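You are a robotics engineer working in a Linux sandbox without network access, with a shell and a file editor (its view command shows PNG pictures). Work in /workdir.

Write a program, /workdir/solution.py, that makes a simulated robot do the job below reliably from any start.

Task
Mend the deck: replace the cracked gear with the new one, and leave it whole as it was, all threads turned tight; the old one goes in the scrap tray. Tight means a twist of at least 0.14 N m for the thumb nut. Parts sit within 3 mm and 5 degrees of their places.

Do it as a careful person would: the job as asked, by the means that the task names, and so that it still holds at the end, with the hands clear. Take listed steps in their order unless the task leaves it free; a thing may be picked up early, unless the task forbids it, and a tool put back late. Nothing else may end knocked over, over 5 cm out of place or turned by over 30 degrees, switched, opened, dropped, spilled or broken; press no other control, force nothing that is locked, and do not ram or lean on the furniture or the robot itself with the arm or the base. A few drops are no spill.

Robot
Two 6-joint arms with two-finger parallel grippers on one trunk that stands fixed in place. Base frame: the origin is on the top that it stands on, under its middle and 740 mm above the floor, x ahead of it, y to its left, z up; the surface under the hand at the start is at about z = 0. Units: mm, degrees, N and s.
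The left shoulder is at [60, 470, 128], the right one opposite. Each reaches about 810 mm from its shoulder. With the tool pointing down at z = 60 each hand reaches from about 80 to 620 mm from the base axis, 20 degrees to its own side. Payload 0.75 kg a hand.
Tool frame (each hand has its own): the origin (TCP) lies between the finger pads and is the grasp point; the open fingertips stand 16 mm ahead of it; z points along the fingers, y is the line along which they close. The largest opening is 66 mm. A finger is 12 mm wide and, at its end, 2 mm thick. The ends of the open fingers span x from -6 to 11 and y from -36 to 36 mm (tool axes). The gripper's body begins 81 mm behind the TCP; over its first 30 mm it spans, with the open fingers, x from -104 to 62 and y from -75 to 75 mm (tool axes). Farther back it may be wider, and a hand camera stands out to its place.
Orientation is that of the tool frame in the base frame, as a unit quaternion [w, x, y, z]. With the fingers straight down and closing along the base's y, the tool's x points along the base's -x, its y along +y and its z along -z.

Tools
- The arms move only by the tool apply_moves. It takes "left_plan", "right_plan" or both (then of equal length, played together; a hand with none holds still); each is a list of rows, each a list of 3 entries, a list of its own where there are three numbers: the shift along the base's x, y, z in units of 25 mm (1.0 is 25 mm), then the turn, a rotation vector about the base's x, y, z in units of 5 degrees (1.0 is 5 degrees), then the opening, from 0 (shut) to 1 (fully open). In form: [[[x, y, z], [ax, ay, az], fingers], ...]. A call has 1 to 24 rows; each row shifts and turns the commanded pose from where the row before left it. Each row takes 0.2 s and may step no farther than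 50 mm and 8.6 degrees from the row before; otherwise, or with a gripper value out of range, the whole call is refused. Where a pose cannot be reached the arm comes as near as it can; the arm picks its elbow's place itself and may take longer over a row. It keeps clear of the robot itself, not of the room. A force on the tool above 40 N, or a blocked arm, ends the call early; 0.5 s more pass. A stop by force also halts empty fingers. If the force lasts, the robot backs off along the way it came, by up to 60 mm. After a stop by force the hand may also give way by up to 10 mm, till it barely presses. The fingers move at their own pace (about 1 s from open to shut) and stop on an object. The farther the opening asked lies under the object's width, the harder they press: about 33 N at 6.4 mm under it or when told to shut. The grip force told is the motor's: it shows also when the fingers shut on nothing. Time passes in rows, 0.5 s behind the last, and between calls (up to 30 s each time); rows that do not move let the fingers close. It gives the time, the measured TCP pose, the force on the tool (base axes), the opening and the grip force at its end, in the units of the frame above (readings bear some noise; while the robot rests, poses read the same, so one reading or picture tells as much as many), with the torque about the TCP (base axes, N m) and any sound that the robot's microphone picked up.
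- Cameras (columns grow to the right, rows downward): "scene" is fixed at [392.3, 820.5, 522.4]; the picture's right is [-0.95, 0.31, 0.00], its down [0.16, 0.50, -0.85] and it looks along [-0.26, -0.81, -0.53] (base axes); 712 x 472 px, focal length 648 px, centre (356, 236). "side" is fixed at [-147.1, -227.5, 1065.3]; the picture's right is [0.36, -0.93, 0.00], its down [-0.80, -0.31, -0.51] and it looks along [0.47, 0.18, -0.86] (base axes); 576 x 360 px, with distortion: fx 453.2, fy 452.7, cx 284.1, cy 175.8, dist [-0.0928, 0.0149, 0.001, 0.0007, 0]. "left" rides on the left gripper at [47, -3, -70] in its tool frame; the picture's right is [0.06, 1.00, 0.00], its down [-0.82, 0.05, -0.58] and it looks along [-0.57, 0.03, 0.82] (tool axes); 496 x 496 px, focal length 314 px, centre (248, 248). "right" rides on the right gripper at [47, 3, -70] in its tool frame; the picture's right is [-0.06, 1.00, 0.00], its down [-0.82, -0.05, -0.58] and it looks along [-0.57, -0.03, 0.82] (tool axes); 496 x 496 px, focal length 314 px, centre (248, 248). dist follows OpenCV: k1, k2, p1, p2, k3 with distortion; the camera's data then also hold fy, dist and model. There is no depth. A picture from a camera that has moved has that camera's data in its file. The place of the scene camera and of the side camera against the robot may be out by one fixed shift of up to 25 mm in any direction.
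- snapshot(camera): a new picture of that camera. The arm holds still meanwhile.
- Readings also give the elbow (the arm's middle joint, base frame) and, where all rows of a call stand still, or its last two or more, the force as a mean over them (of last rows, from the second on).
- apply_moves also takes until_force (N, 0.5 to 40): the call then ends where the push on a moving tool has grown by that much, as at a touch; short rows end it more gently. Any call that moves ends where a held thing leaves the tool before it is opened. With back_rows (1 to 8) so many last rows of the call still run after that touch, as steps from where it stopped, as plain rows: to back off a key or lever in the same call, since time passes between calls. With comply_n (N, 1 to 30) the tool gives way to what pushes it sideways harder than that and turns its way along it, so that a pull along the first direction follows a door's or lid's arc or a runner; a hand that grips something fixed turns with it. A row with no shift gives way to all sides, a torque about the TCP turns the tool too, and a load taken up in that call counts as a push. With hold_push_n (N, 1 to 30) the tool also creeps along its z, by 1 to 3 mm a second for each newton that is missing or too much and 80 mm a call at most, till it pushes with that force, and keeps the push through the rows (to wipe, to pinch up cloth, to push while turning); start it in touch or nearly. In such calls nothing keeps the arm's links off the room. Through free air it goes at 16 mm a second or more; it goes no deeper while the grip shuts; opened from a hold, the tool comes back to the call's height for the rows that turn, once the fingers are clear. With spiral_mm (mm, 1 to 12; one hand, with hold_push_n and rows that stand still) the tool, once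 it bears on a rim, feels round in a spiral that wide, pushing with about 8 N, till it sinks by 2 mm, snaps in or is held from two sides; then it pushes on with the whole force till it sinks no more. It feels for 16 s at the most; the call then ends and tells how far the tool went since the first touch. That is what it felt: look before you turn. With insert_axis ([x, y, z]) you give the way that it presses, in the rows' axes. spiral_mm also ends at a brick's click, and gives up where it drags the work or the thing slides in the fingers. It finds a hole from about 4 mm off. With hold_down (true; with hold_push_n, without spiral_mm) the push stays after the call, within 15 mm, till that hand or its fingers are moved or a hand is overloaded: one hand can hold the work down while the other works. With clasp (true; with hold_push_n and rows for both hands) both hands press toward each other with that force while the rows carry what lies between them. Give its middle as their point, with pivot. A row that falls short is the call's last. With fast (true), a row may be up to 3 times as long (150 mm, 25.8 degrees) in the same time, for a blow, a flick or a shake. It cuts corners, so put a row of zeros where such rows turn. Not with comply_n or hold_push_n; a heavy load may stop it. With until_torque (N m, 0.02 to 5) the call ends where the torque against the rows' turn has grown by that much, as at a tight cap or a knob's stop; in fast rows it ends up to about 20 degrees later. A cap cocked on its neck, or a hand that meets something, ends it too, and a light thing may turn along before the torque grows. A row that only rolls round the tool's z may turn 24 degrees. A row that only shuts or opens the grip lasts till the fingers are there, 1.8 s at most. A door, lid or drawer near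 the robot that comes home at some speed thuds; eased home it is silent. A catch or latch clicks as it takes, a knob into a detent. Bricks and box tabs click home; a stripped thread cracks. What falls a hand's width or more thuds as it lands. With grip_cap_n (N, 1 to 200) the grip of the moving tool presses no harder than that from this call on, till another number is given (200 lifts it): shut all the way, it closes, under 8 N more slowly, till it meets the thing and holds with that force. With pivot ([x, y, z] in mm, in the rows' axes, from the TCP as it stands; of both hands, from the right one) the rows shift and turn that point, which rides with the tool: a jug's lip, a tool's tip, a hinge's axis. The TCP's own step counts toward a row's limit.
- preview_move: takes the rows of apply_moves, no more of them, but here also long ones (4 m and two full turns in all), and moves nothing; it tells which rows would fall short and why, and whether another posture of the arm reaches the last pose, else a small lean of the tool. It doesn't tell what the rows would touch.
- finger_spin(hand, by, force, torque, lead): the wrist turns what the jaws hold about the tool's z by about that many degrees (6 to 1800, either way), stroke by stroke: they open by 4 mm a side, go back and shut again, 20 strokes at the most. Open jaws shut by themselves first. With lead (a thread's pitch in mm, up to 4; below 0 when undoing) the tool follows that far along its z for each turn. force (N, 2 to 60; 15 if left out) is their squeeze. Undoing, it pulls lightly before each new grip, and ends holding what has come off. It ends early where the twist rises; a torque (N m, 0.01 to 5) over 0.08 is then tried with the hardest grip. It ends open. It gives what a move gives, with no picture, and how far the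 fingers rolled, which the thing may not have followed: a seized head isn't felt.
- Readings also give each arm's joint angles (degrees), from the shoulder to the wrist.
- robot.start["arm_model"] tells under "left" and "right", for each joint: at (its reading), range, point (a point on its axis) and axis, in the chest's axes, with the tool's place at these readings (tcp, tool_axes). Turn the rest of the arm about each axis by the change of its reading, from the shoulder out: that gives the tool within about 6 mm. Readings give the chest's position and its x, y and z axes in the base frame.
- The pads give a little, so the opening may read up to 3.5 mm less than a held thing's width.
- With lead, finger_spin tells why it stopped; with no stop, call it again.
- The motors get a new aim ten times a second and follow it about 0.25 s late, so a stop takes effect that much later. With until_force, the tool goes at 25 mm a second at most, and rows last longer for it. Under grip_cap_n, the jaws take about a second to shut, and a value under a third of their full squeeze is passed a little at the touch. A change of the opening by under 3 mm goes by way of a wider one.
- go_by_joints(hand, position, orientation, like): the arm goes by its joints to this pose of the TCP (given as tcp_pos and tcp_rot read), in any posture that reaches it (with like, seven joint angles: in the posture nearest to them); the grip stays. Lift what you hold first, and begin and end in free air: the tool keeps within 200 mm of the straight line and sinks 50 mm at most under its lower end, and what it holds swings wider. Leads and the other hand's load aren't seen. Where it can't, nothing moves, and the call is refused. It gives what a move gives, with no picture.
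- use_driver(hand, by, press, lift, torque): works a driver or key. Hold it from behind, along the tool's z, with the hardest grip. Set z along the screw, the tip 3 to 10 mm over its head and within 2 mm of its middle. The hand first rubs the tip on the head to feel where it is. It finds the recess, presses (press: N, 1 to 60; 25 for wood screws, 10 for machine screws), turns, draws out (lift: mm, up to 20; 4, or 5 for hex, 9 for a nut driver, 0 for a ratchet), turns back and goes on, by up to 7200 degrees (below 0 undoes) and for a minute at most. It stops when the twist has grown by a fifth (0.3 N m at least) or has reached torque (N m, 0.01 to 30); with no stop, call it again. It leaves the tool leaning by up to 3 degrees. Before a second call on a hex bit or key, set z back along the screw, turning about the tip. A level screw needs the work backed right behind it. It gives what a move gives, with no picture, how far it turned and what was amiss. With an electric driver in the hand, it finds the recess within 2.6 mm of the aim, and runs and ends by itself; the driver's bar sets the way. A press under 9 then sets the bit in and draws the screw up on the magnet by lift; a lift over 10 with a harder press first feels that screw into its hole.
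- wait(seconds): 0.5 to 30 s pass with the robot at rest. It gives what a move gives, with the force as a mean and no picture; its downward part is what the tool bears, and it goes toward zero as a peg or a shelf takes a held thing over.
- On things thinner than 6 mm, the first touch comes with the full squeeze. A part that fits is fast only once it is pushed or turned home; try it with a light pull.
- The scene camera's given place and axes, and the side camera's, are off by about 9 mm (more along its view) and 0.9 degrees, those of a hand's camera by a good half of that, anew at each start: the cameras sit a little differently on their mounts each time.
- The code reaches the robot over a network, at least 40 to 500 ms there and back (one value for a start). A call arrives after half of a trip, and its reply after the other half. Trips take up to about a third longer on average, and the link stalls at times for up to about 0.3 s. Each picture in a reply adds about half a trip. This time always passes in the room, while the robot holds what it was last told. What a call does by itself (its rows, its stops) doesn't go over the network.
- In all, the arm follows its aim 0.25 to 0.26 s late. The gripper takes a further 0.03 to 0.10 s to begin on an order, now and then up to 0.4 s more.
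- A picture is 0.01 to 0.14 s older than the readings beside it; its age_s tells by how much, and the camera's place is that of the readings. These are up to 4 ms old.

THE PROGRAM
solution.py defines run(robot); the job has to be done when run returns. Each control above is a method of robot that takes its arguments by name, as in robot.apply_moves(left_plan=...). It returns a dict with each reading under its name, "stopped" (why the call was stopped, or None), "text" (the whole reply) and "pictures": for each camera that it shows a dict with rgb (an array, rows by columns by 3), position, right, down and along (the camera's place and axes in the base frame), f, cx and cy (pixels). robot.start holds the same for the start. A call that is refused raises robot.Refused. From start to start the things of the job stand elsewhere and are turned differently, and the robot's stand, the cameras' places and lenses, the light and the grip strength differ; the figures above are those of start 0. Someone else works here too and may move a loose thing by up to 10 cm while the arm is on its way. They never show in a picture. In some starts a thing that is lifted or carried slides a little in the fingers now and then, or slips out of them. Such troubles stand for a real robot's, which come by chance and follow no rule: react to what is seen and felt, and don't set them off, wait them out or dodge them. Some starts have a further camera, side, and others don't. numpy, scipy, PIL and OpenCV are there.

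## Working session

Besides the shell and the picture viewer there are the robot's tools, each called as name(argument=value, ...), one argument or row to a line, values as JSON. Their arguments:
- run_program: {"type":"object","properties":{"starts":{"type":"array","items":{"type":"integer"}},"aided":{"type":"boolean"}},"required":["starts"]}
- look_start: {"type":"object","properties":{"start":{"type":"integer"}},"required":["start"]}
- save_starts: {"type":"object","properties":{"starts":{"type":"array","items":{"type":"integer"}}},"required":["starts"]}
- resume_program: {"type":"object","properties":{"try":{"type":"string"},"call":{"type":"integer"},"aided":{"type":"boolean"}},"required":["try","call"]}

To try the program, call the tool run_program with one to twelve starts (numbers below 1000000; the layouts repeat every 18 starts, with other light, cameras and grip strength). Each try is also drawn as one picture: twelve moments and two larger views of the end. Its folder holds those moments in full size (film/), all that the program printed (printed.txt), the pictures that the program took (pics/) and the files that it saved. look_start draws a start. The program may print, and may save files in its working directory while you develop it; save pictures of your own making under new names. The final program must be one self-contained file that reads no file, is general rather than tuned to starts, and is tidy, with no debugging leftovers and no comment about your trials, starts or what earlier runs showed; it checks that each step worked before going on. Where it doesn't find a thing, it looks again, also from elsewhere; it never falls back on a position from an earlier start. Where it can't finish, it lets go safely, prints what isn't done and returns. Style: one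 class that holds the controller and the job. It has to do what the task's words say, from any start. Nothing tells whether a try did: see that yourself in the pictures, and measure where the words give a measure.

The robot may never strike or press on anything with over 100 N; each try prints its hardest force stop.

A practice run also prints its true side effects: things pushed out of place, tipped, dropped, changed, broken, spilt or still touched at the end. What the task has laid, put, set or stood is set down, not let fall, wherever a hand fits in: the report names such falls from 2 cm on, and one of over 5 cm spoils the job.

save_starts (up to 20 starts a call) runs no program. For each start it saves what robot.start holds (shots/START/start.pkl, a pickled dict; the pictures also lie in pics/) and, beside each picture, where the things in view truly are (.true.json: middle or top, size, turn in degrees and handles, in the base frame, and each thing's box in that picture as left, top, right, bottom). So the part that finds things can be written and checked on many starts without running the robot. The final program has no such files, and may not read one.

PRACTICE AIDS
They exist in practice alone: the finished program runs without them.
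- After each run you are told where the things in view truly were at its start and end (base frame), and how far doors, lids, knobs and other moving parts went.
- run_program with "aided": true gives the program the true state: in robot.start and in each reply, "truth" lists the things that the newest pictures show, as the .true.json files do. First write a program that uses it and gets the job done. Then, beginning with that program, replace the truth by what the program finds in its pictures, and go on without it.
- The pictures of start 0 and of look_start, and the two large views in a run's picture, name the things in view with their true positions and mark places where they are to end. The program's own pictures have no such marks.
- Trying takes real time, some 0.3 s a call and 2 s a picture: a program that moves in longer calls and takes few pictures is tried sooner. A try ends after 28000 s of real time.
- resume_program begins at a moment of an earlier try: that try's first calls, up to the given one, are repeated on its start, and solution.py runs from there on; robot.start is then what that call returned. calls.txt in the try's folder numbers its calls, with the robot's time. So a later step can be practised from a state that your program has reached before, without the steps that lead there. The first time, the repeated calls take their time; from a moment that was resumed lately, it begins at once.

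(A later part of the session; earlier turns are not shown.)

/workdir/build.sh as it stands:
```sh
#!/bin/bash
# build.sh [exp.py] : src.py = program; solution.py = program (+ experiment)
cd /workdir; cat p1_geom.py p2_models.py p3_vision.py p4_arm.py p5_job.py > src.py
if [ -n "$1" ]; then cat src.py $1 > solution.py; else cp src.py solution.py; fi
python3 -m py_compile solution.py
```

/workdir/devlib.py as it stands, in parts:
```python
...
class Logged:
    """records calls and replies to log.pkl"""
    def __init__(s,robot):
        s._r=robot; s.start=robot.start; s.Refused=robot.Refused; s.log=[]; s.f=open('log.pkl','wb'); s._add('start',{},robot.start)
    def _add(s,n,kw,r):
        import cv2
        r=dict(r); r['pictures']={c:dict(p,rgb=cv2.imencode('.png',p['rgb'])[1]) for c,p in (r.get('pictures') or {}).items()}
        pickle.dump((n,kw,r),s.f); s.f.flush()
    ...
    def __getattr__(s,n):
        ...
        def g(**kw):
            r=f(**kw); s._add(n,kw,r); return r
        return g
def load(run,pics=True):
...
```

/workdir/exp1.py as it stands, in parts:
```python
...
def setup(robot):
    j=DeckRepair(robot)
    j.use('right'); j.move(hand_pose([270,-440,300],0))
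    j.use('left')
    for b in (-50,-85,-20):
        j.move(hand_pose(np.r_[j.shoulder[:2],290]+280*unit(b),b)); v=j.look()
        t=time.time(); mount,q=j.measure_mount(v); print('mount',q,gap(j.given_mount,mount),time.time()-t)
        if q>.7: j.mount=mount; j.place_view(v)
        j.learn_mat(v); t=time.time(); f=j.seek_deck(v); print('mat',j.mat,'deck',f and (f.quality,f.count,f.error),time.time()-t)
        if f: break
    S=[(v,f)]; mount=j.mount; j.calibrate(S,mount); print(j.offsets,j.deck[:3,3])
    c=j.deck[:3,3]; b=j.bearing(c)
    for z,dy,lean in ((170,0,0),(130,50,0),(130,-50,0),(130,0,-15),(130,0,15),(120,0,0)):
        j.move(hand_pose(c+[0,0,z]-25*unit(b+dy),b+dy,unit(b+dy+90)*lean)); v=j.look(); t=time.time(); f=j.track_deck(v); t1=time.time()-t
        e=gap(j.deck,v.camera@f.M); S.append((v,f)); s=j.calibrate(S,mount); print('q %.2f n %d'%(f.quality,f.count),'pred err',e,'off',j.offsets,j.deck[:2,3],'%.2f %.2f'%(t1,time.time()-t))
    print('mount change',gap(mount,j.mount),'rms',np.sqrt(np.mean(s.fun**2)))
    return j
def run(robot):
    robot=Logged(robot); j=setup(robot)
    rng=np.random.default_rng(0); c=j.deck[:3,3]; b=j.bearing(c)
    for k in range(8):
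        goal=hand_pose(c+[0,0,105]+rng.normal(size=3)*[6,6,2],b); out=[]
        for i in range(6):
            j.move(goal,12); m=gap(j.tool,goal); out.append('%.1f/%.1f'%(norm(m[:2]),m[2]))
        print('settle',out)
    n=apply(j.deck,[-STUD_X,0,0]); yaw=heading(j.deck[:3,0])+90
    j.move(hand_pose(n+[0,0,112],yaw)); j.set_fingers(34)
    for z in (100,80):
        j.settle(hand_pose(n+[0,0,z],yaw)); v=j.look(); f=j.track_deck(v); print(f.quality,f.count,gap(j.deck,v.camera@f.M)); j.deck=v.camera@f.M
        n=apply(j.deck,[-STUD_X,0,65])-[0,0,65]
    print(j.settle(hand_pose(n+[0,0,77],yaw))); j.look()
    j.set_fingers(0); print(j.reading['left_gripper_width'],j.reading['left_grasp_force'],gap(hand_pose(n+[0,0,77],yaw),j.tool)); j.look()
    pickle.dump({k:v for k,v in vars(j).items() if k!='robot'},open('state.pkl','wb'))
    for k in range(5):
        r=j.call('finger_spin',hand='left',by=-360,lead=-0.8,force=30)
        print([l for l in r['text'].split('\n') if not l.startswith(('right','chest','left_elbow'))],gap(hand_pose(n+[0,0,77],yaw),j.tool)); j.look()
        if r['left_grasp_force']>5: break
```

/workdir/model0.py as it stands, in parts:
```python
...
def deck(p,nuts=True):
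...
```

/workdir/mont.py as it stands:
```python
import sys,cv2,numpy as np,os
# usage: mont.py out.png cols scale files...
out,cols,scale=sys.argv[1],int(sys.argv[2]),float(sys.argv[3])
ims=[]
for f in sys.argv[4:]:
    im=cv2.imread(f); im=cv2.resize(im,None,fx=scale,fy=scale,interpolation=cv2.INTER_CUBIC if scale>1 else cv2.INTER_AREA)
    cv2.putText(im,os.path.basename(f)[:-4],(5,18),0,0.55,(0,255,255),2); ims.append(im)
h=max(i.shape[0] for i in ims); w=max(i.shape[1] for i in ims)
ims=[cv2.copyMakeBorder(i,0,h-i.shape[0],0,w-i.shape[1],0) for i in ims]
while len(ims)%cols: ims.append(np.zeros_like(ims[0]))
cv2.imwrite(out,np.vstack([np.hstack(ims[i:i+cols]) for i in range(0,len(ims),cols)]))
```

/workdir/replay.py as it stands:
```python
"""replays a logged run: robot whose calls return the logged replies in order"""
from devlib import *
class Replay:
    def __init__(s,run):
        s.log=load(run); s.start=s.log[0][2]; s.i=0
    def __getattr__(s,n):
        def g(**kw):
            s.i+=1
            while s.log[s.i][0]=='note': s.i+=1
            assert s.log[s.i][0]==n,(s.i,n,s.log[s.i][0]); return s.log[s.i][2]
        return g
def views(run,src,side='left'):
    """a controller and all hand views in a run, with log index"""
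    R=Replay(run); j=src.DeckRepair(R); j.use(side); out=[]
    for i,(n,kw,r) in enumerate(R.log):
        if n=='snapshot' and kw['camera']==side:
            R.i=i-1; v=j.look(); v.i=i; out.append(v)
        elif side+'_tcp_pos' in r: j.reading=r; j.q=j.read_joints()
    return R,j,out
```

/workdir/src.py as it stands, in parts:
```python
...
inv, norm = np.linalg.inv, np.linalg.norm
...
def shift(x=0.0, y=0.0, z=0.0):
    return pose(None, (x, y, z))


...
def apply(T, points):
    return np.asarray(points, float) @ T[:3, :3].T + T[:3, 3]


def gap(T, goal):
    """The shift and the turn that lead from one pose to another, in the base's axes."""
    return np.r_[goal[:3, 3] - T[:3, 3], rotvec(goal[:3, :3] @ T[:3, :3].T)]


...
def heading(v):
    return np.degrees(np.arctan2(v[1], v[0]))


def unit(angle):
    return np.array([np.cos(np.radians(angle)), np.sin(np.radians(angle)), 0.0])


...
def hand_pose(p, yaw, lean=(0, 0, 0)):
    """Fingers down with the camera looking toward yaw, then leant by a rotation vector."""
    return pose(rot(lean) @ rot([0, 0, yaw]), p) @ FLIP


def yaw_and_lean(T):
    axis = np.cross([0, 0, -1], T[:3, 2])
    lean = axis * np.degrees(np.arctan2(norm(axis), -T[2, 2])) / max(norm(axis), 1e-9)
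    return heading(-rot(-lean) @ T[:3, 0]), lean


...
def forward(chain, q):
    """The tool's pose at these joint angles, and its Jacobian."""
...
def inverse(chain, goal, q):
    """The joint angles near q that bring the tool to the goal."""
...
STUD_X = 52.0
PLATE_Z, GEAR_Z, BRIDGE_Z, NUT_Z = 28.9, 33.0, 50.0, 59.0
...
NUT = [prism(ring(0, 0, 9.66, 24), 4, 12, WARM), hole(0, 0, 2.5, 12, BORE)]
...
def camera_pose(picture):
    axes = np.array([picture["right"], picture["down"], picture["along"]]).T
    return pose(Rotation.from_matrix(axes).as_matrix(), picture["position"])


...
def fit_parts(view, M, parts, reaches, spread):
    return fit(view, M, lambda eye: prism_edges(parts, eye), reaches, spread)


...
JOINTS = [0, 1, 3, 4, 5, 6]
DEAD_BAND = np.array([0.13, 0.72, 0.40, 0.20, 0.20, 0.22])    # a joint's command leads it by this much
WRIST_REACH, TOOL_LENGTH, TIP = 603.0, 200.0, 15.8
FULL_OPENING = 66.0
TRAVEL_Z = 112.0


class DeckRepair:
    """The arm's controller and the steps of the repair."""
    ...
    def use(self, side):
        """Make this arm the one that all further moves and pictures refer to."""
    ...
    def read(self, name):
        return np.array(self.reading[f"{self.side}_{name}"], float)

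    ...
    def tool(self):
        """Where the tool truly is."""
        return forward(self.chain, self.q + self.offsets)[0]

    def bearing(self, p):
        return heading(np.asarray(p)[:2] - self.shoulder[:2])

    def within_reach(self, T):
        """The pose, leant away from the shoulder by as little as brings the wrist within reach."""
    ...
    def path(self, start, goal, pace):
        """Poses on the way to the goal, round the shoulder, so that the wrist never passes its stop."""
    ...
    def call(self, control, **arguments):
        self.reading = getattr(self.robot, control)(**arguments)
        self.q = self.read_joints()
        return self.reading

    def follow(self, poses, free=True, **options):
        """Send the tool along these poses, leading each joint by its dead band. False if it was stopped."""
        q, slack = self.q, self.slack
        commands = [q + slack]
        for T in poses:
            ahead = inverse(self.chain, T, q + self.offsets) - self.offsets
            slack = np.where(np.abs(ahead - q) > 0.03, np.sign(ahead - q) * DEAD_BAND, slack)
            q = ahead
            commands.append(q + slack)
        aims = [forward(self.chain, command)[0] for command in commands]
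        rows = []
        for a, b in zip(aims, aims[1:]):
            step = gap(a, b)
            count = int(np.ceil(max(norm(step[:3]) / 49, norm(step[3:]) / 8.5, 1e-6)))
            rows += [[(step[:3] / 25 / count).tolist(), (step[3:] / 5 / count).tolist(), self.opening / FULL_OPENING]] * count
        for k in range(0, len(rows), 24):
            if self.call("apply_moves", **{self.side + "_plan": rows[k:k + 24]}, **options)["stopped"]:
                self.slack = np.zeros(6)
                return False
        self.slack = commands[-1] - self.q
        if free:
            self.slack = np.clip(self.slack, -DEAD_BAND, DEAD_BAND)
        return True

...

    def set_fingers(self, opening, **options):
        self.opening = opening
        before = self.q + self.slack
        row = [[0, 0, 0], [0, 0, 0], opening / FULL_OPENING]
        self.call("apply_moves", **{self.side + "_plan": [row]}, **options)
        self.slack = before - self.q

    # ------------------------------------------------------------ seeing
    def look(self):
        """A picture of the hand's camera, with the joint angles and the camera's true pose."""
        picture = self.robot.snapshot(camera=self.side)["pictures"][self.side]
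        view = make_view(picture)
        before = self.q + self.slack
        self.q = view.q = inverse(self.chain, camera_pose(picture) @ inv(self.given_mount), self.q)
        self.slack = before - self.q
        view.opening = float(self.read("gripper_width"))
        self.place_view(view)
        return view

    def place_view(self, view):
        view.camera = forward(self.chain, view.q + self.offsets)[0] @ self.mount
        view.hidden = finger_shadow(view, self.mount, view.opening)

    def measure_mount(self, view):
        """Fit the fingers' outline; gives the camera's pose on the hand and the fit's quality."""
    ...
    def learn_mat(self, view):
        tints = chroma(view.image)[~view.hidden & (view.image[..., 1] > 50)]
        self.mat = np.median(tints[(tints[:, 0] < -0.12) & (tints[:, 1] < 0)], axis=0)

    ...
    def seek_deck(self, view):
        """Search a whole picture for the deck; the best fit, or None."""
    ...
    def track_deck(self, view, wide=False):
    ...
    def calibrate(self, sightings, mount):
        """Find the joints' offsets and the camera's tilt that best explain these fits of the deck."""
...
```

```bash
cd /workdir && python3 - <<'EOF'
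s=open('p4_arm.py').read()
s=s.replace("DEAD_BAND = np.array([0.13, 0.72, 0.40, 0.20, 0.20, 0.22])","DEAD_BAND = np.array([0.06, 0.55, 0.28, 0.22, 0.05, 0.05])")
a=s.index("    def follow(self"); b=s.index("    def set_fingers")
s=s[:a]+'''    def step(self, steps, **options):
        """Shift and turn the command by these steps. False if the call was stopped."""
        rows = []
        for step in steps:
            count = int(np.ceil(max(norm(step[:3]) / 49, norm(step[3:]) / 8.5, 1e-6)))
            rows += [[(step[:3] / 25 / count).tolist(), (step[3:] / 5 / count).tolist(), self.opening / FULL_OPENING]] * count
        for k in range(0, len(rows), 24):
            if self.call("apply_moves", **{self.side + "_plan": rows[k:k + 24]}, **options)["stopped"]:
                return False
        return True

    def follow(self, poses, **options):
        """Send the tool along these poses, leading each joint by its dead band. False if it was stopped."""
        q = self.q
        aims = [forward(self.chain, q + self.slack)[0]]
        for T in poses:
            ahead = inverse(self.chain, T, q + self.offsets) - self.offsets
            self.slack = np.where(np.abs(ahead - q) > 0.03, np.sign(ahead - q) * DEAD_BAND, self.slack)
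            q = ahead
            aims.append(forward(self.chain, q + self.slack)[0])
        done = self.step([gap(a, b) for a, b in zip(aims, aims[1:])] + [STILL], **options)
        self.slack = np.clip(q + self.slack - self.q, -DEAD_BAND, DEAD_BAND) * done
        return done

    def move(self, goal, pace=30.0):
        return self.follow(self.path(self.tool, goal, pace))

    def settle(self, goal, across=0.45, height=1.0, tries=10):
        """Close in on a pose from above, by small hops that always load the joints the same way."""
        goal = self.within_reach(goal)
        for k in range(tries):
            miss = gap(self.tool, goal)
            if norm(miss[:2]) < across and abs(miss[2]) < height and norm(miss[3:]) < 0.8:
                return True
            self.step([miss * (0.8 if k < 2 else 0.6) + 8 * UP, STILL, -4 * UP, -4 * UP, STILL])
        return False

'''+s[b:]
s=s.replace("TRAVEL_Z = 112.0\n","TRAVEL_Z = 112.0\nSTILL, UP = np.zeros(6), np.eye(6)[2]\n")
s=s.replace('''        before = self.q + self.slack
        row = [[0, 0, 0], [0, 0, 0], opening / FULL_OPENING]
        self.call("apply_moves", **{self.side + "_plan": [row]}, **options)
        self.slack = before - self.q
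''','''        self.step([STILL], **options)
''')
s=s.replace('''        before = self.q + self.slack
        self.q = view.q = inverse(self.chain, camera_pose(picture) @ inv(self.given_mount), self.q)
        self.slack = before - self.q
''','''        self.q = view.q = inverse(self.chain, camera_pose(picture) @ inv(self.given_mount), self.q)
''')
open('p4_arm.py','w').write(s)
EOF
cat > explib.py <<'EOF'

import sys,time,pickle,glob; sys.path.insert(0,'/workdir')
from devlib import Logged
def save(j,name):
    n=j.robot.count+getattr(j,'base_calls',0)
    pickle.dump({**{k:v for k,v in vars(j).items() if k!='robot'},'base_calls':n},open(f'state_{name}.pkl','wb')); print('== checkpoint',name,'call',n)
def restore(robot,run,name):
    j=DeckRepair(robot); vars(j).update(pickle.load(open(glob.glob(f'/workdir/runs/{run}*/state_{name}.pkl')[0],'rb'))); return j
def rep(j,tag,goal=None):
    r=j.reading; print(tag,'t%.0f'%r['time'],'tool',j.tool[:3,3],'' if goal is None else gap(goal,j.tool),'F',r['left_wrist_force'],r['left_wrist_torque'],'w',r['left_gripper_width'],r['left_grasp_force'],r['stopped'])
def extra(r):
    return [l for l in r['text'].split('\n') if not l.startswith(('right','chest','left_','time'))]
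def truth(r,*names):
    return [(t['name'],t.get('middle'),t.get('turn')) if 'name' in t else t for t in r.get('truth',[]) if not names or any(n in str(t) for n in names)]
def setup(robot):
    j=DeckRepair(robot)
    j.use('right'); j.move(hand_pose([270,-440,300],0))
    j.use('left')
    for b in (-50,-85,-20):
        j.move(hand_pose(np.r_[j.shoulder[:2],290]+280*unit(b),b)); v=j.look()
        mount,q=j.measure_mount(v); print('mount',q,gap(j.given_mount,mount))
        if q>.7: j.mount=mount; j.place_view(v)
        j.learn_mat(v); f=j.seek_deck(v)
        if f: break
    S=[(v,f)]; mount=j.mount; j.calibrate(S,mount)
    c=j.deck[:3,3]; b=j.bearing(c)
    for z,dy,lean in ((170,0,0),(130,50,0),(130,-50,0),(130,0,-15),(130,0,15),(120,0,0)):
        j.move(hand_pose(c+[0,0,z]-25*unit(b+dy),b+dy,unit(b+dy+90)*lean)); v=j.look(); f=j.track_deck(v)
        e=gap(j.deck,v.camera@f.M); S.append((v,f)); s=j.calibrate(S,mount)
    print('off',j.offsets,'deck',j.deck[:2,3],'mount change',gap(mount,j.mount),'rms',np.sqrt(np.mean(s**2)))
    return j
def relook(j,at):
    v=j.look(); f=j.track_deck(v); D=v.camera@f.M; print('  deck q %.2f n %d'%(f.quality,f.count),gap(j.deck@shift(*at),D@shift(*at)))
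    if f.quality>.6: j.deck=D
    return v
EOF
python3 - <<'EOF'
s=open('/workdir/devlib.py').read()
s=s.replace("s.log=[]; s.f=open","s.log=[]; s.count=0; s.f=open").replace("r=f(**kw); s._add(n,kw,r); return r","s.count+=1; r=f(**kw); s._add(n,kw,r); return r")
open('/workdir/devlib.py','w').write(s)
s=open('/workdir/build.sh').read().replace("cat src.py $1 >","cat src.py explib.py $1 >"); open('/workdir/build.sh','w').write(s)
EOF
cat > exp3.py <<'EOF'
def run(robot):
    robot=Logged(robot); j=setup(robot); save(j,'setup')
    print(robot.start['truth'][:2])
    at=[-STUD_X,0,65]; yaw=heading(j.deck[:3,0])+90
    G=lambda z,y=yaw: hand_pose(apply(j.deck,at)+[0,0,z-65],y)
    j.move(G(112)); j.set_fingers(34); relook(j,at)
    j.move(G(92),10); print(j.settle(G(92))); relook(j,at)
    j.move(G(77.5),6); print(j.settle(G(77.5))); relook(j,at); print(j.settle(G(77.5))); rep(j,'at nut',G(77.5))
    save(j,'nut1')
    for k in range(14):
        r=j.call('finger_spin',hand='left',by=-360,lead=-0.8,force=30)
        print(extra(r)); rep(j,'spin',G(77.5)); relook(j,at)
        if r['left_grasp_force']>5: break
        j.opening=34
        j.settle(G(77.5+.8*(k+1)))
    save(j,'off1'); j.opening=0
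    T=j.tool
    for z in (3,10,25):
        j.move(shift(z=z)@T,5); rep(j,'lift'); j.look()
    save(j,'lift1')
EOF
./build.sh exp3.py
```

```text
(no output)
```

run_program(
  starts=[4],
  aided=true,
)

```text
start 4: the program ran to its end; ended at 699 s after 144 calls; force stops 0; side effects: td nut0 is still touched; picture: runs/011_start4/film.png
truly, at the start (base frame, mm): tape deck middle [262.0, 115.0, 34.0], turned -84.0 degrees; reel hub middle [276.0, 138.0, 41.0], turned -84.0 degrees; reel hub middle [281.0, 96.0, 41.0], turned -84.0 degrees; gear middle [380.0, -28.0, 8.0], turned -33.0 degrees; gear bridge middle [249.0, 113.0, 55.0], turned -84.0 degrees; thumb nut middle [243.0, 165.0, 65.0], turned -84.0 degrees; thumb nut middle [254.0, 62.0, 65.0], turned -84.0 degrees; cracked gear middle [249.0, 113.0, 41.0], turned -84.0 degrees; scrap tray top [251.0, -90.0, 4.0], turned -57.0 degrees; scrap tray middle [251.0, -90.0, 10.0], turned -57.0 degrees; leaflet middle [544.0, 139.0, 133.0], turned -91.0 degrees; top frame middle [296.0, -315.0, 13.0], turned -92.0 degrees
truly, at the end (base frame, mm): tape deck middle [260.0, 117.0, 34.0], turned -83.0 degrees; reel hub middle [274.0, 140.0, 41.0], turned -83.0 degrees; reel hub middle [279.0, 98.0, 41.0], turned -83.0 degrees; gear middle [380.0, -28.0, 8.0], turned -33.0 degrees; gear bridge middle [247.0, 115.0, 55.0], turned -83.0 degrees; thumb nut middle [240.0, 166.0, 95.0], turned -73.0 degrees; thumb nut middle [253.0, 64.0, 65.0], turned -83.0 degrees; cracked gear middle [247.0, 115.0, 41.0], turned -83.0 degrees; scrap tray top [251.0, -90.0, 4.0], turned -57.0 degrees; scrap tray middle [251.0, -90.0, 10.0], turned -57.0 degrees; leaflet middle [544.0, 139.0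, 133.0], turned -91.0 degrees; switch board middle [296.0, -435.0, 6.0], turned -87.0 degrees; keypad case middle [296.0, -560.0, 13.0], turned -90.0 degrees; top frame middle [296.0, -315.0, 13.0], turned -92.0 degrees; leaflet middle [565.0, -455.0, 133.0], turned -90.0 degrees
0.02] w 29.6 0.0 None
  deck q 0.79 n 107 [-0.28  0.41  0.23 -0.07 -0.02  0.05]
['fingers rolled: -360.0', 'strokes: 3']
spin t299 tool [225.68 164.87  81.17] [-0.94 -0.11  3.61  0.07  0.08 -0.82] F [0.4, -0.5, -0.2] [0.05, 0.0, -0.02] w 29.5 0.0 None
  deck q 0.80 n 108 [-0.27 -0.26  0.   -0.    0.01  0.03]
['fingers rolled: -360.0', 'strokes: 3']
spin t351 tool [225.66 164.8   82.13] [-0.7   0.08  4.57  0.36 -0.05 -0.11] F [1.1, -1.8, 0.9] [0.08, -0.03, 0.0] w 29.6 0.0 None
  deck q 0.79 n 108 [ 0.19  0.35 -0.09  0.03 -0.01 -0.  ]
['fingers rolled: -360.0', 'strokes: 3']
spin t405 tool [226.67 164.87  83.35] [ 0.12 -0.2   5.87 -0.01 -0.04 -0.53] F [1.0, -0.8, 0.7] [0.05, 0.0, -0.01] w 29.7 0.0 None
  deck q 0.79 n 108 [-0.03 -0.28 -0.11 -0.06 -0.02 -0.  ]
['fingers rolled: -360.0', 'strokes: 3']
spin t439 tool [222.94 165.21  83.57] [-3.57  0.43  6.2   0.13  0.53 -1.19] F [-0.9, 1.2, -1.1] [-0.02, -0.05, -0.03] w 29.8 0.1 None
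  deck q 0.77 n 104 [-0.16  0.13  0.02 -0.   -0.02  0.02]
['fingers rolled: -360.0', 'strokes: 3']
spin t491 tool [226.21 165.1   82.16] [-0.13  0.19  4.78  0.52 -0.05 -0.38] F [0.5, 0.3, -0.1] [0.1, 0.01, -0.03] w 29.8 0.1 None
  deck q 0.78 n 106 [ 0.13  0.1   0.16  0.    0.02 -0.03]
['fingers rolled: -360.0', 'strokes: 3']
spin t541 tool [225.4  165.8   84.57] [-1.07  0.79  7.02  0.49  0.24 -0.32] F [-1.4, 0.5, -0.1] [-0.09, -0.07, -0.02] w 29.8 0.0 None
  deck q 0.80 n 113 [-0.24  0.16 -0.11 -0.    0.01  0.03]
['fingers rolled: -360.0', 'strokes: 3']
spin t583 tool [225.28 165.48  84.51] [-0.95  0.31  7.07  0.45  0.1  -0.5 ] F [-0.1, 0.7, 0.2] [-0.06, -0.06, 0.01] w 29.8 0.1 None
  deck q 0.79 n 110 [ 0.13 -0.33 -0.06  0.02  0.01  0.01]
['fingers rolled: -360.0', 'strokes: 3']
spin t627 tool [223.71 164.82  85.79] [-2.66 -0.02  8.41 -0.08 -0.28 -0.26] F [0.3, -1.3, 0.3] [0.05, 0.01, 0.0] w 30.6 0.0 None
  deck q 0.79 n 110 [ 0.3   0.2  -0.01 -0.07 -0.02 -0.03]
['fingers rolled: -360.0', 'strokes: 3']
spin t681 tool [226.6  165.23  87.25] [-0.06  0.19  9.89 -0.04 -0.03 -0.4 ] F [1.3, -1.6, 0.4] [0.04, -0.03, -0.04] w 29.9 0.0 None
  deck q 0.79 n 109 [-0.18  0.2   0.04  0.07  0.04  0.01]
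== checkpoint off1 call 138
lift t694 tool [226.92 165.05  91.76]  F [-0.7, -0.2, -1.4] [-0.04, -0.07, -0.06] w 18.8 33.2 None
lift t696 tool [227.11 165.7   98.54]  F [0.3, 0.4, -1.8] [-0.06, 0.01, 0.03] w 18.8 33.1 None
lift t698 tool [226.69 164.93 113.87]  F [-0.5, -0.7, -2.5] [-0.05, 0.0, 0.04] w 18.8 32.9 None
== checkpoint lift1 call 144
```

```bash
cd /workdir && cat runs/011*/printed.txt | cut -c1-400
```

```text
mount 0.9855484875043233 [ 5.38 -1.18 -7.63 -0.27  0.   -0.02]
off [ 0.    0.12  0.12  1.4   3.37 -2.05] deck [234.73 110.89] mount change [-0.3   0.49 -0.23  0.4   0.18  0.03] rms 0.6742481756882637
== checkpoint setup call 15
[{'name': 'tape deck', 'centre': [262.0, 115.0, 34.0], 'size': [170.0, 124.0, 67.0], 'yaw': -84.0, 'tilt': 0, 'foot_top_z': [0.0, 67.0]}, {'name': 'reel hub', 'centre': [276.0, 138.0, 41.0], 'size': [33.0, 33.0, 16.0], 'yaw': -84.0, 'tilt': 0, 'foot_top_z': [33.0, 49.0]}]
  deck q 0.95 n 161 [-0.28  0.33 -0.34 -0.15  0.12  0.04]
True
  deck q 0.93 n 140 [-0.11  0.08  0.13 -0.05 -0.02 -0.01]
True
  deck q 0.91 n 131 [ 0.07 -0.08  0.08  0.08  0.02  0.01]
True
at nut t45 tool [229.01 163.33  76.76] [-0.07  0.38 -0.61 -0.02  0.26 -0.03] F [0.0, -0.9, 0.5] [0.12, 0.04, 0.02] w 34.0 0.1 None
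== checkpoint nut1 call 24
['fingers rolled: -360.0', 'strokes: 3']
spin t78 tool [228.34 163.33  75.87] [-0.73  0.38 -1.49  0.36  0.25 -0.56] F [1.4, -1.2, 0.1] [0.06, 0.0, -0.01] w 29.5 0.1 None
  deck q 0.86 n 115 [ 0.12  0.04 -0.05  0.04  0.04  0.01]
['fingers rolled: -360.0', 'strokes: 3']
spin t122 tool [227.41 163.39  78.46] [-1.79  0.4   1.14  0.06  0.09 -0.68] F [1.1, -0.5, 0.2] [0.09, -0.01, -0.02] w 30.5 0.1 None
  deck q 0.84 n 114 [-0.65  0.15  0.23  0.16  0.1   0.27]
['fingers rolled: -360.0', 'strokes: 3']
spin t163 tool [226.89 163.78  78.35] [-1.65  0.63  0.8   0.01  0.07 -0.49] F [0.0, -0.6, 0.5] [0.03, -0.03, -0.01] w 30.5 0.1 None
  deck q 0.79 n 107 [-0.59  0.37 -0.08  0.05 -0.01  0.27]
['fingers rolled: -360.0', 'strokes: 3']
spin t205 tool [226.09 164.82  79.25] [-1.86  1.31  1.78  0.52  0.14 -1.67] F [-0.4, 0.3, -1.4] [0.06, -0.03, 0.03] w 29.7 0.1 None
  deck q 0.79 n 105 [-1.05  1.06 -0.15 -0.03 -0.04  0.25]
['fingers rolled: -360.0', 'strokes: 3']
spin t248 tool [225.49 165.07  81.68] [-1.42  0.5   4.35 -0.08  0.02 -0.91] F [-0.8, -0.7, 0.2] [0.0, -0.01, -0.02] w 29.6 0.0 None
  deck q 0.79 n 107 [-0.28  0.41  0.23 -0.07 -0.02  0.05]
['fingers rolled: -360.0', 'strokes: 3']
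spin t299 tool [225.68 164.87  81.17] [-0.94 -0.11  3.61  0.07  0.08 -0.82] F [0.4, -0.5, -0.2] [0.05, 0.0, -0.02] w 29.5 0.0 None
  deck q 0.80 n 108 [-0.27 -0.26  0.   -0.    0.01  0.03]
['fingers rolled: -360.0', 'strokes: 3']
spin t351 tool [225.66 164.8   82.13] [-0.7   0.08  4.57  0.36 -0.05 -0.11] F [1.1, -1.8, 0.9] [0.08, -0.03, 0.0] w 29.6 0.0 None
  deck q 0.79 n 108 [ 0.19  0.35 -0.09  0.03 -0.01 -0.  ]
['fingers rolled: -360.0', 'strokes: 3']
spin t405 tool [226.67 164.87  83.35] [ 0.12 -0.2   5.87 -0.01 -0.04 -0.53] F [1.0, -0.8, 0.7] [0.05, 0.0, -0.01] w 29.7 0.0 None
  deck q 0.79 n 108 [-0.03 -0.28 -0.11 -0.06 -0.02 -0.  ]
['fingers rolled: -360.0', 'strokes: 3']
spin t439 tool [222.94 165.21  83.57] [-3.57  0.43  6.2   0.13  0.53 -1.19] F [-0.9, 1.2, -1.1] [-0.02, -0.05, -0.03] w 29.8 0.1 None
  deck q 0.77 n 104 [-0.16  0.13  0.02 -0.   -0.02  0.02]
['fingers rolled: -360.0', 'strokes: 3']
spin t491 tool [226.21 165.1   82.16] [-0.13  0.19  4.78  0.52 -0.05 -0.38] F [0.5, 0.3, -0.1] [0.1, 0.01, -0.03] w 29.8 0.1 None
  deck q 0.78 n 106 [ 0.13  0.1   0.16  0.    0.02 -0.03]
['fingers rolled: -360.0', 'strokes: 3']
spin t541 tool [225.4  165.8   84.57] [-1.07  0.79  7.02  0.49  0.24 -0.32] F [-1.4, 0.5, -0.1] [-0.09, -0.07, -0.02] w 29.8 0.0 None
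  deck q 0.80 n 113 [-0.24  0.16 -0.11 -0.    0.01  0.03]
['fingers rolled: -360.0', 'strokes: 3']
spin t583 tool [225.28 165.48  84.51] [-0.95  0.31  7.07  0.45  0.1  -0.5 ] F [-0.1, 0.7, 0.2] [-0.06, -0.06, 0.01] w 29.8 0.1 None
  deck q 0.79 n 110 [ 0.13 -0.33 -0.06  0.02  0.01  0.01]
['fingers rolled: -360.0', 'strokes: 3']
spin t627 tool [223.71 164.82  85.79] [-2.66 -0.02  8.41 -0.08 -0.28 -0.26] F [0.3, -1.3, 0.3] [0.05, 0.01, 0.0] w 30.6 0.0 None
  deck q 0.79 n 110 [ 0.3   0.2  -0.01 -0.07 -0.02 -0.03]
['fingers rolled: -360.0', 'strokes: 3']
spin t681 tool [226.6  165.23  87.25] [-0.06  0.19  9.89 -0.04 -0.03 -0.4 ] F [1.3, -1.6, 0.4] [0.04, -0.03, -0.04] w 29.9 0.0 None
  deck q 0.79 n 109 [-0.18  0.2   0.04  0.07  0.04  0.01]
== checkpoint off1 call 138
lift t694 tool [226.92 165.05  91.76]  F [-0.7, -0.2, -1.4] [-0.04, -0.07, -0.06] w 18.8 33.2 None
lift t696 tool [227.11 165.7   98.54]  F [0.3, 0.4, -1.8] [-0.06, 0.01, 0.03] w 18.8 33.1 None
lift t698 tool [226.69 164.93 113.87]  F [-0.5, -0.7, -2.5] [-0.05, 0.0, 0.04] w 18.8 32.9 None
== checkpoint lift1 call 144
```

```bash
cd /workdir && ls runs/011*/pics | grep png | tr '\n' ' '; P=$(ls runs/011*/pics/*left.png); python3 mont.py pics/m.png 3 1 $(echo $P | cut -d' ' -f11,13,16,25,27,28)
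```

```text
000_left.png 000_right.png 000_scene.png 000_side.png 004_left.png 007_left.png 009_left.png 012_left.png 014_left.png 017_left.png 019_left.png 023_left.png 027_left.png 030_left.png 034_left.png 043_left.png 051_left.png 059_left.png 067_left.png 080_left.png 093_left.png 107_left.png 110_left.png 122_left.png 132_left.png 139_left.png 147_left.png 160_left.png 167_left.png 169_left.png 171_left.png 
```

View /workdir/pics/m.png

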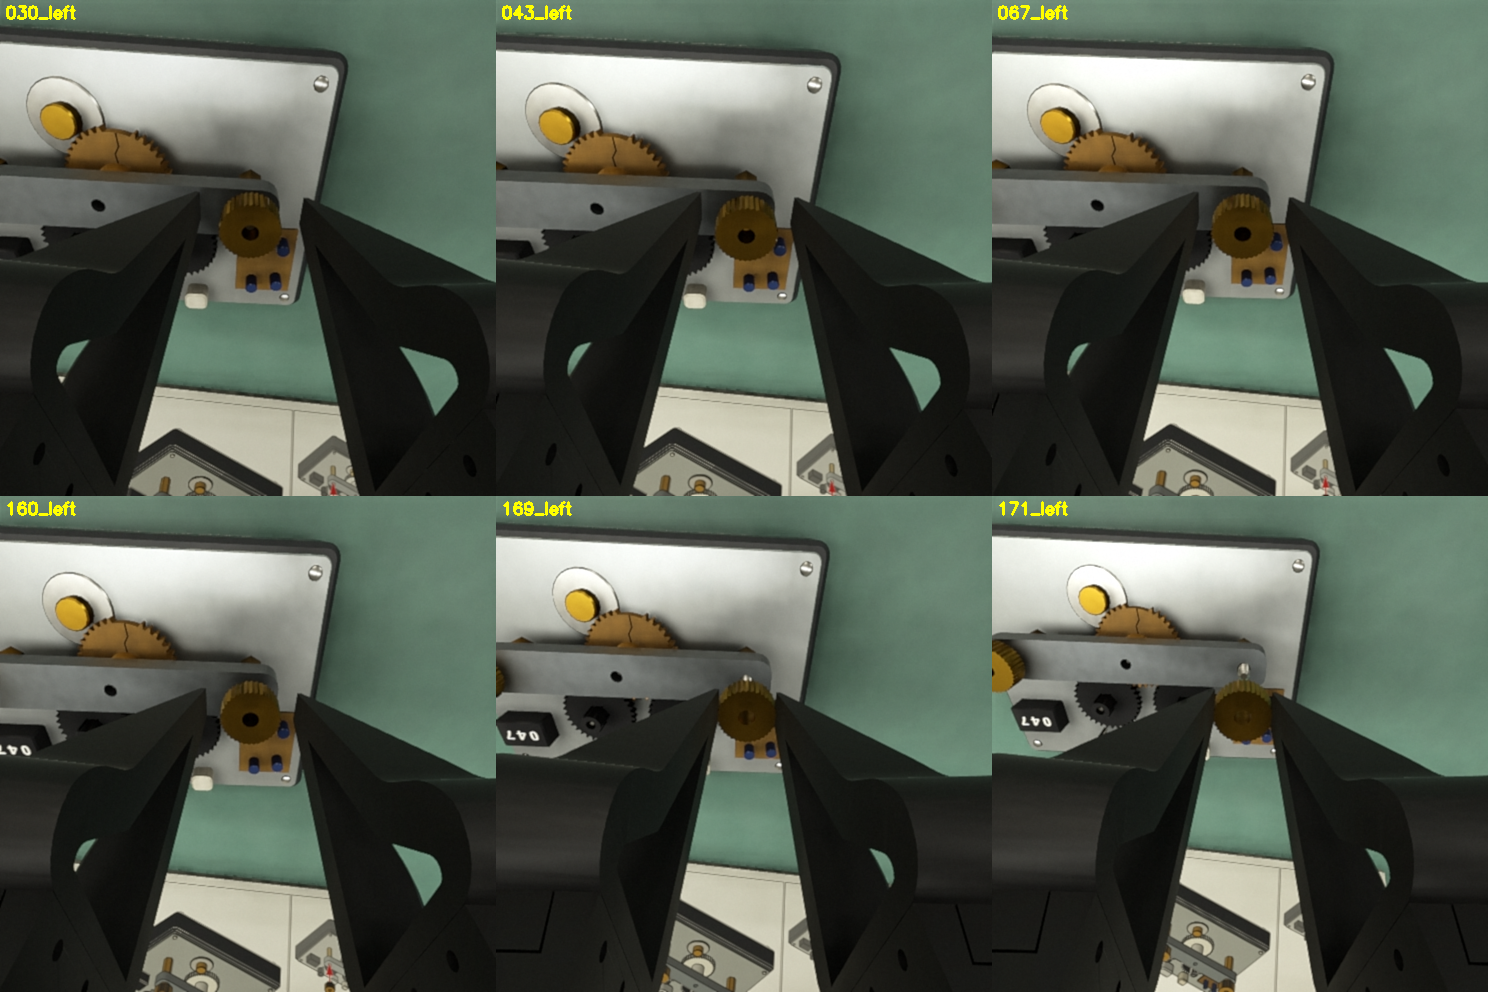

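```bash
cd /workdir && cat > an10.py <<'EOF'
from replay import *; import src,sys; from src import *
R,j,V=views('011',src)
st=pickle.load(open('runs/011_start4/state_setup.pkl','rb')); vars(j).update(st)
for v in V[7:]:
    j.place_view(v); f=j.track_deck(v); j.deck=v.camera@f.M
    t=[t for t in R.log[v.i][2]['truth'] if t['name']=='thumb nut']
    best=max((fit_parts(v,f.M@shift(-STUD_X,0,NUT_Z+z),NUT,(8,5,3,2,2),(.1,.1,.1,.5,.5,4)) for z in (0,3,6)),key=lambda g:g.quality)
    print(v.i,'%.2f %d'%(best.quality,best.count),(inv(f.M)@best.M)[:3,3],best.error[3:],[(x['centre'],x['yaw'],x['tilt']) for x in t][:1])
EOF
python3 an10.py; cat runs/011*/calls.txt | sed -n 20,32p
```

```text
18 0.89 22 [-52.04  -0.04  59.17] [0.08 0.37 0.75] [([243.0, 165.0, 65.0], -84.0, 0)]
21 0.75 18 [-52.07  -0.03  58.69] [0.08 0.38 0.71] [([243.0, 165.0, 65.0], -84.0, 0)]
24 0.66 16 [-52.22  -0.18  59.39] [0.08 0.39 0.56] [([243.0, 165.0, 65.0], -84.0, 0)]
26 0.66 16 [-52.25  -0.13  60.05] [0.08 0.39 0.55] [([243.0, 165.0, 66.0], -84.0, 0)]
33 0.70 17 [-52.35  -0.05  60.58] [0.08 0.41 0.62] [([242.0, 165.0, 67.0], -83.0, 0)]
39 0.75 19 [-52.43  -0.32  61.51] [0.08 0.37 0.56] [([241.0, 166.0, 68.0], -82.0, 0)]
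45 0.76 19 [-52.45  -0.16  62.12] [0.08 0.37 0.57] [([240.0, 167.0, 68.0], -83.0, 0)]
52 0.74 19 [-52.37  -0.2   63.  ] [0.08 0.38 0.58] [([240.0, 167.0, 69.0], -82.0, 0)]
63 0.77 19 [-52.35  -0.25  64.01] [0.07 0.36 0.53] [([240.0, 167.0, 70.0], -83.0, 0)]
74 0.75 18 [-52.47  -0.14  63.29] [0.08 0.35 0.52] [([240.0, 167.0, 70.0], -83.0, 0)]
86 0.77 20 [-52.15  -0.09  63.8 ] [0.07 0.36 0.54] [([240.0, 167.0, 70.0], -83.0, 0)]
88 0.76 19 [-51.94  -0.2   63.99] [0.08 0.38 0.57] [([240.0, 167.0, 70.0], -78.0, 0)]
99 0.75 18 [-52.61  -0.11  63.55] [0.08 0.36 0.55] [([240.0, 167.0, 70.0], -79.0, 0)]
108 0.74 18 [-52.26  -0.26  63.9 ] [0.07 0.37 0.57] [([240.0, 167.0, 70.0], -77.0, 0)]
114 0.77 19 [-52.29  -0.31  63.83] [0.08 0.37 0.58] [([240.0, 167.0, 70.0], -76.0, 0)]
121 0.75 18 [-52.45  -0.29  63.85] [0.08 0.38 0.58] [([240.0, 167.0, 70.0], -71.0, 0)]
133 0.74 19 [-52.04   0.07  63.56] [0.08 0.38 0.66] [([240.0, 167.0, 70.0], -73.0, 0)]
140 0.33 6 [-52.17   0.08  66.72] [0.11 0.43 0.71] [([240.0, 167.0, 73.0], -73.0, 0)]
142 0.12 2 [-51.82   0.04  59.75] [0.19 0.47 1.05] [([241.0, 167.0, 80.0], -73.0, 0)]
144 0.12 3 [-52.15  -0.05  57.59] [0.31 0.48 1.19] [([240.0, 166.0, 95.0], -73.0, 0)]
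20 40.5 s apply_moves
21 41.0 s snapshot
22 43.0 s apply_moves
23 45.1 s apply_moves
24 45.5 s snapshot
25 78.0 s finger_spin
26 78.5 s snapshot
27 80.8 s apply_moves
28 82.7 s apply_moves
29 84.7 s apply_moves
30 86.6 s apply_moves
31 88.6 s apply_moves
32 121.7 s finger_spin
```

```bash
cd /workdir
cat > exp4.py <<'EOF'
def run(robot):
    robot=Logged(robot); j=restore(robot,'011','off1')
    at=[-STUD_X,0,65]; yaw=heading(j.deck[:3,0])+90
    G=lambda z,y=yaw: hand_pose(apply(j.deck,at)+[0,0,z-65],y)
    j.move(G(81),6); j.settle(G(81))
    for k in range(5):
        r=j.call('finger_spin',hand='left',by=720,lead=0.8,force=15,torque=0.25)
        print(extra(r)); rep(j,'spin',G(77.5)); relook(j,at)
        print([(t['centre'],t['yaw'],t['tilt']) for t in j.robot._r.snapshot(camera='scene')['truth'] if t['name'] in ('thumb nut','tape deck')])
        if 'rolled: 720' not in r['text']: break
        j.opening=34; j.settle(G(max(77.5,81-1.6*(k+1))))
    print(r['text'])
    j.opening=34; j.settle(G(77.5)); j.set_fingers(0); rep(j,'grip')
    for k in range(12):
        j.step([np.r_[0,0,0,j.tool[:3,2]*2],STILL,STILL]); rep(j,'twist %.1f'%yaw_and_lean(j.tool)[0])
        if k%3==2:
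            relook(j,at); print([(t['centre'],t['yaw'],t['tilt']) for t in j.robot._r.snapshot(camera='scene')['truth'] if t['name'] in ('thumb nut','tape deck')],extra(j.reading))
EOF
./build.sh exp4.py
```

```text
(no output)
```

resume_program(
  try="011_start4",
  call=138,
  aided=true,
)

```text
start 4: the program ran to its end; ended at 963 s after 75 calls; force stops 0; side effects: td nut0 is still touched; picture: runs/012_start4/film.png
truly, at the start (base frame, mm): tape deck middle [262.0, 115.0, 34.0], turned -84.0 degrees; reel hub middle [276.0, 138.0, 41.0], turned -84.0 degrees; reel hub middle [281.0, 96.0, 41.0], turned -84.0 degrees; gear middle [380.0, -28.0, 8.0], turned -33.0 degrees; gear bridge middle [249.0, 113.0, 55.0], turned -84.0 degrees; thumb nut middle [243.0, 165.0, 65.0], turned -84.0 degrees; thumb nut middle [254.0, 62.0, 65.0], turned -84.0 degrees; cracked gear middle [249.0, 113.0, 41.0], turned -84.0 degrees; scrap tray top [251.0, -90.0, 4.0], turned -57.0 degrees; scrap tray middle [251.0, -90.0, 10.0], turned -57.0 degrees; leaflet middle [544.0, 139.0, 133.0], turned -91.0 degrees; top frame middle [296.0, -315.0, 13.0], turned -92.0 degrees
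truly, at the end (base frame, mm): tape deck middle [261.0, 114.0, 34.0], turned -82.0 degrees; reel hub middle [274.0, 137.0, 41.0], turned -82.0 degrees; reel hub middle [280.0, 95.0, 41.0], turned -82.0 degrees; gear middle [380.0, -28.0, 8.0], turned -33.0 degrees; gear bridge middle [248.0, 112.0, 55.0], turned -82.0 degrees; thumb nut middle [240.0, 163.0, 65.0], turned -117.0 degrees; thumb nut middle [255.0, 60.0, 65.0], turned -82.0 degrees; cracked gear middle [248.0, 112.0, 41.0], turned -82.0 degrees; scrap tray top [251.0, -90.0, 4.0], turned -57.0 degrees; scrap tray middle [251.0, -90.0, 10.0], turned -57.0 degrees; leaflet middle [544.0, 139.0, 133.0], turned -91.0 degrees; switch board middle [296.0, -435.0, 6.0], turned -87.0 degrees; keypad case middle [296.0, -560.0, 13.0], turned -90.0 degrees; top frame middle [296.0, -315.0, 13.0], turned -92.0 degrees; leaflet middle [565.0, -455.0, 133.0], turned -90.0 degrees
ight_joint angles: [6.6, -26.2, 0.0, 100.0, 1.3, 106.0, 7.1]
right_elbow: [-19.0, -479.1, 423.0]
chest position: [-0.1, 0.1, 128.2]
chest axes: [[1.0, 0.0, 0.0], [0.0, 1.0, 0.0], [0.0, 0.0, 1.0]]
fingers rolled: 176.0
strokes: 3
stopped: the twist at the wrist rose to the torque asked for
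grip t938 tool [226.58 161.15  76.31]  F [1.8, -0.8, 4.3] [0.32, 0.12, -0.01] w 18.6 32.8 None
twist 6.2 t940 tool [226.48 161.18  76.33]  F [0.1, -1.4, 4.8] [0.23, 0.03, 0.15] w 18.6 33.1 None
twist 4.3 t941 tool [226.41 161.18  76.36]  F [0.1, 0.5, -0.5] [-0.07, -0.11, 0.15] w 18.8 33.2 None
twist 2.6 t943 tool [226.38 161.2   76.34]  F [0.6, -0.3, 1.1] [0.08, 0.07, 0.25] w 18.8 33.4 None
  deck q 0.87 n 97 [ 0.45  0.79 -0.19  0.02  0.03  0.04]
[([261.0, 114.0, 34.0], -82.0, 0), ([240.0, 163.0, 65.0], -112.0, 0), ([255.0, 60.0, 65.0], -82.0, 0)] ["left joints allow a turn about the tool's z of: [240.0, -110.0]"]
twist 0.6 t946 tool [226.55 161.16  76.26]  F [0.2, -2.5, -0.4] [0.13, 0.07, 0.23] w 18.8 33.2 None
twist -1.4 t948 tool [226.52 161.17  76.24]  F [0.2, -2.0, -0.3] [0.12, 0.04, 0.21] w 18.8 32.9 None
twist -3.8 t949 tool [226.76 161.29  76.24]  F [0.0, -0.9, 4.1] [0.25, 0.07, 0.17] w 18.9 33.2 None
  deck q 0.85 n 85 [-0.09 -0.15  0.18  0.06 -0.01 -0.04]
[([261.0, 114.0, 34.0], -82.0, 0), ([240.0, 163.0, 65.0], -114.0, 0), ([255.0, 60.0, 65.0], -82.0, 0)] ["left joints allow a turn about the tool's z of: [230.0, -110.0]"]
twist -5.4 t952 tool [226.78 161.26  76.29]  F [1.6, -0.9, 2.9] [0.12, 0.1, 0.22] w 18.9 33.3 None
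twist -7.6 t954 tool [226.8  161.45  75.93]  F [1.0, -0.7, 3.9] [0.08, 0.05, 0.19] w 18.9 33.1 None
twist -9.4 t955 tool [226.88 161.46  75.87]  F [1.5, -1.5, 1.9] [0.24, 0.07, 0.27] w 18.8 33.4 None
  deck q 0.88 n 92 [ 0.14 -0.26 -0.05 -0.03 -0.03 -0.05]
[([261.0, 114.0, 34.0], -82.0, 0), ([240.0, 163.0, 65.0], -116.0, 0), ([255.0, 60.0, 65.0], -82.0, 0)] ["left joints allow a turn about the tool's z of: [220.0, -120.0]"]
twist -11.4 t958 tool [227.03 161.54  75.74]  F [0.9, -0.7, 3.4] [0.3, 0.05, 0.15] w 18.8 32.9 None
twist -13.9 t960 tool [227.15 161.47  75.79]  F [1.0, -0.5, 5.1] [0.22, 0.06, 0.18] w 18.8 32.8 None
twist -15.8 t962 tool [227.09 161.44  75.81]  F [1.5, -1.5, 3.4] [0.32, -0.01, 0.16] w 18.9 33.0 None
  deck q 0.87 n 111 [-0.13  0.25  0.13  0.01  0.02 -0.02]
[([261.0, 114.0, 34.0], -82.0, 0), ([240.0, 163.0, 65.0], -117.0, 0), ([255.0, 60.0, 65.0], -82.0, 0)] ["left joints allow a turn about the tool's z of: [220.0, -130.0]"]
```

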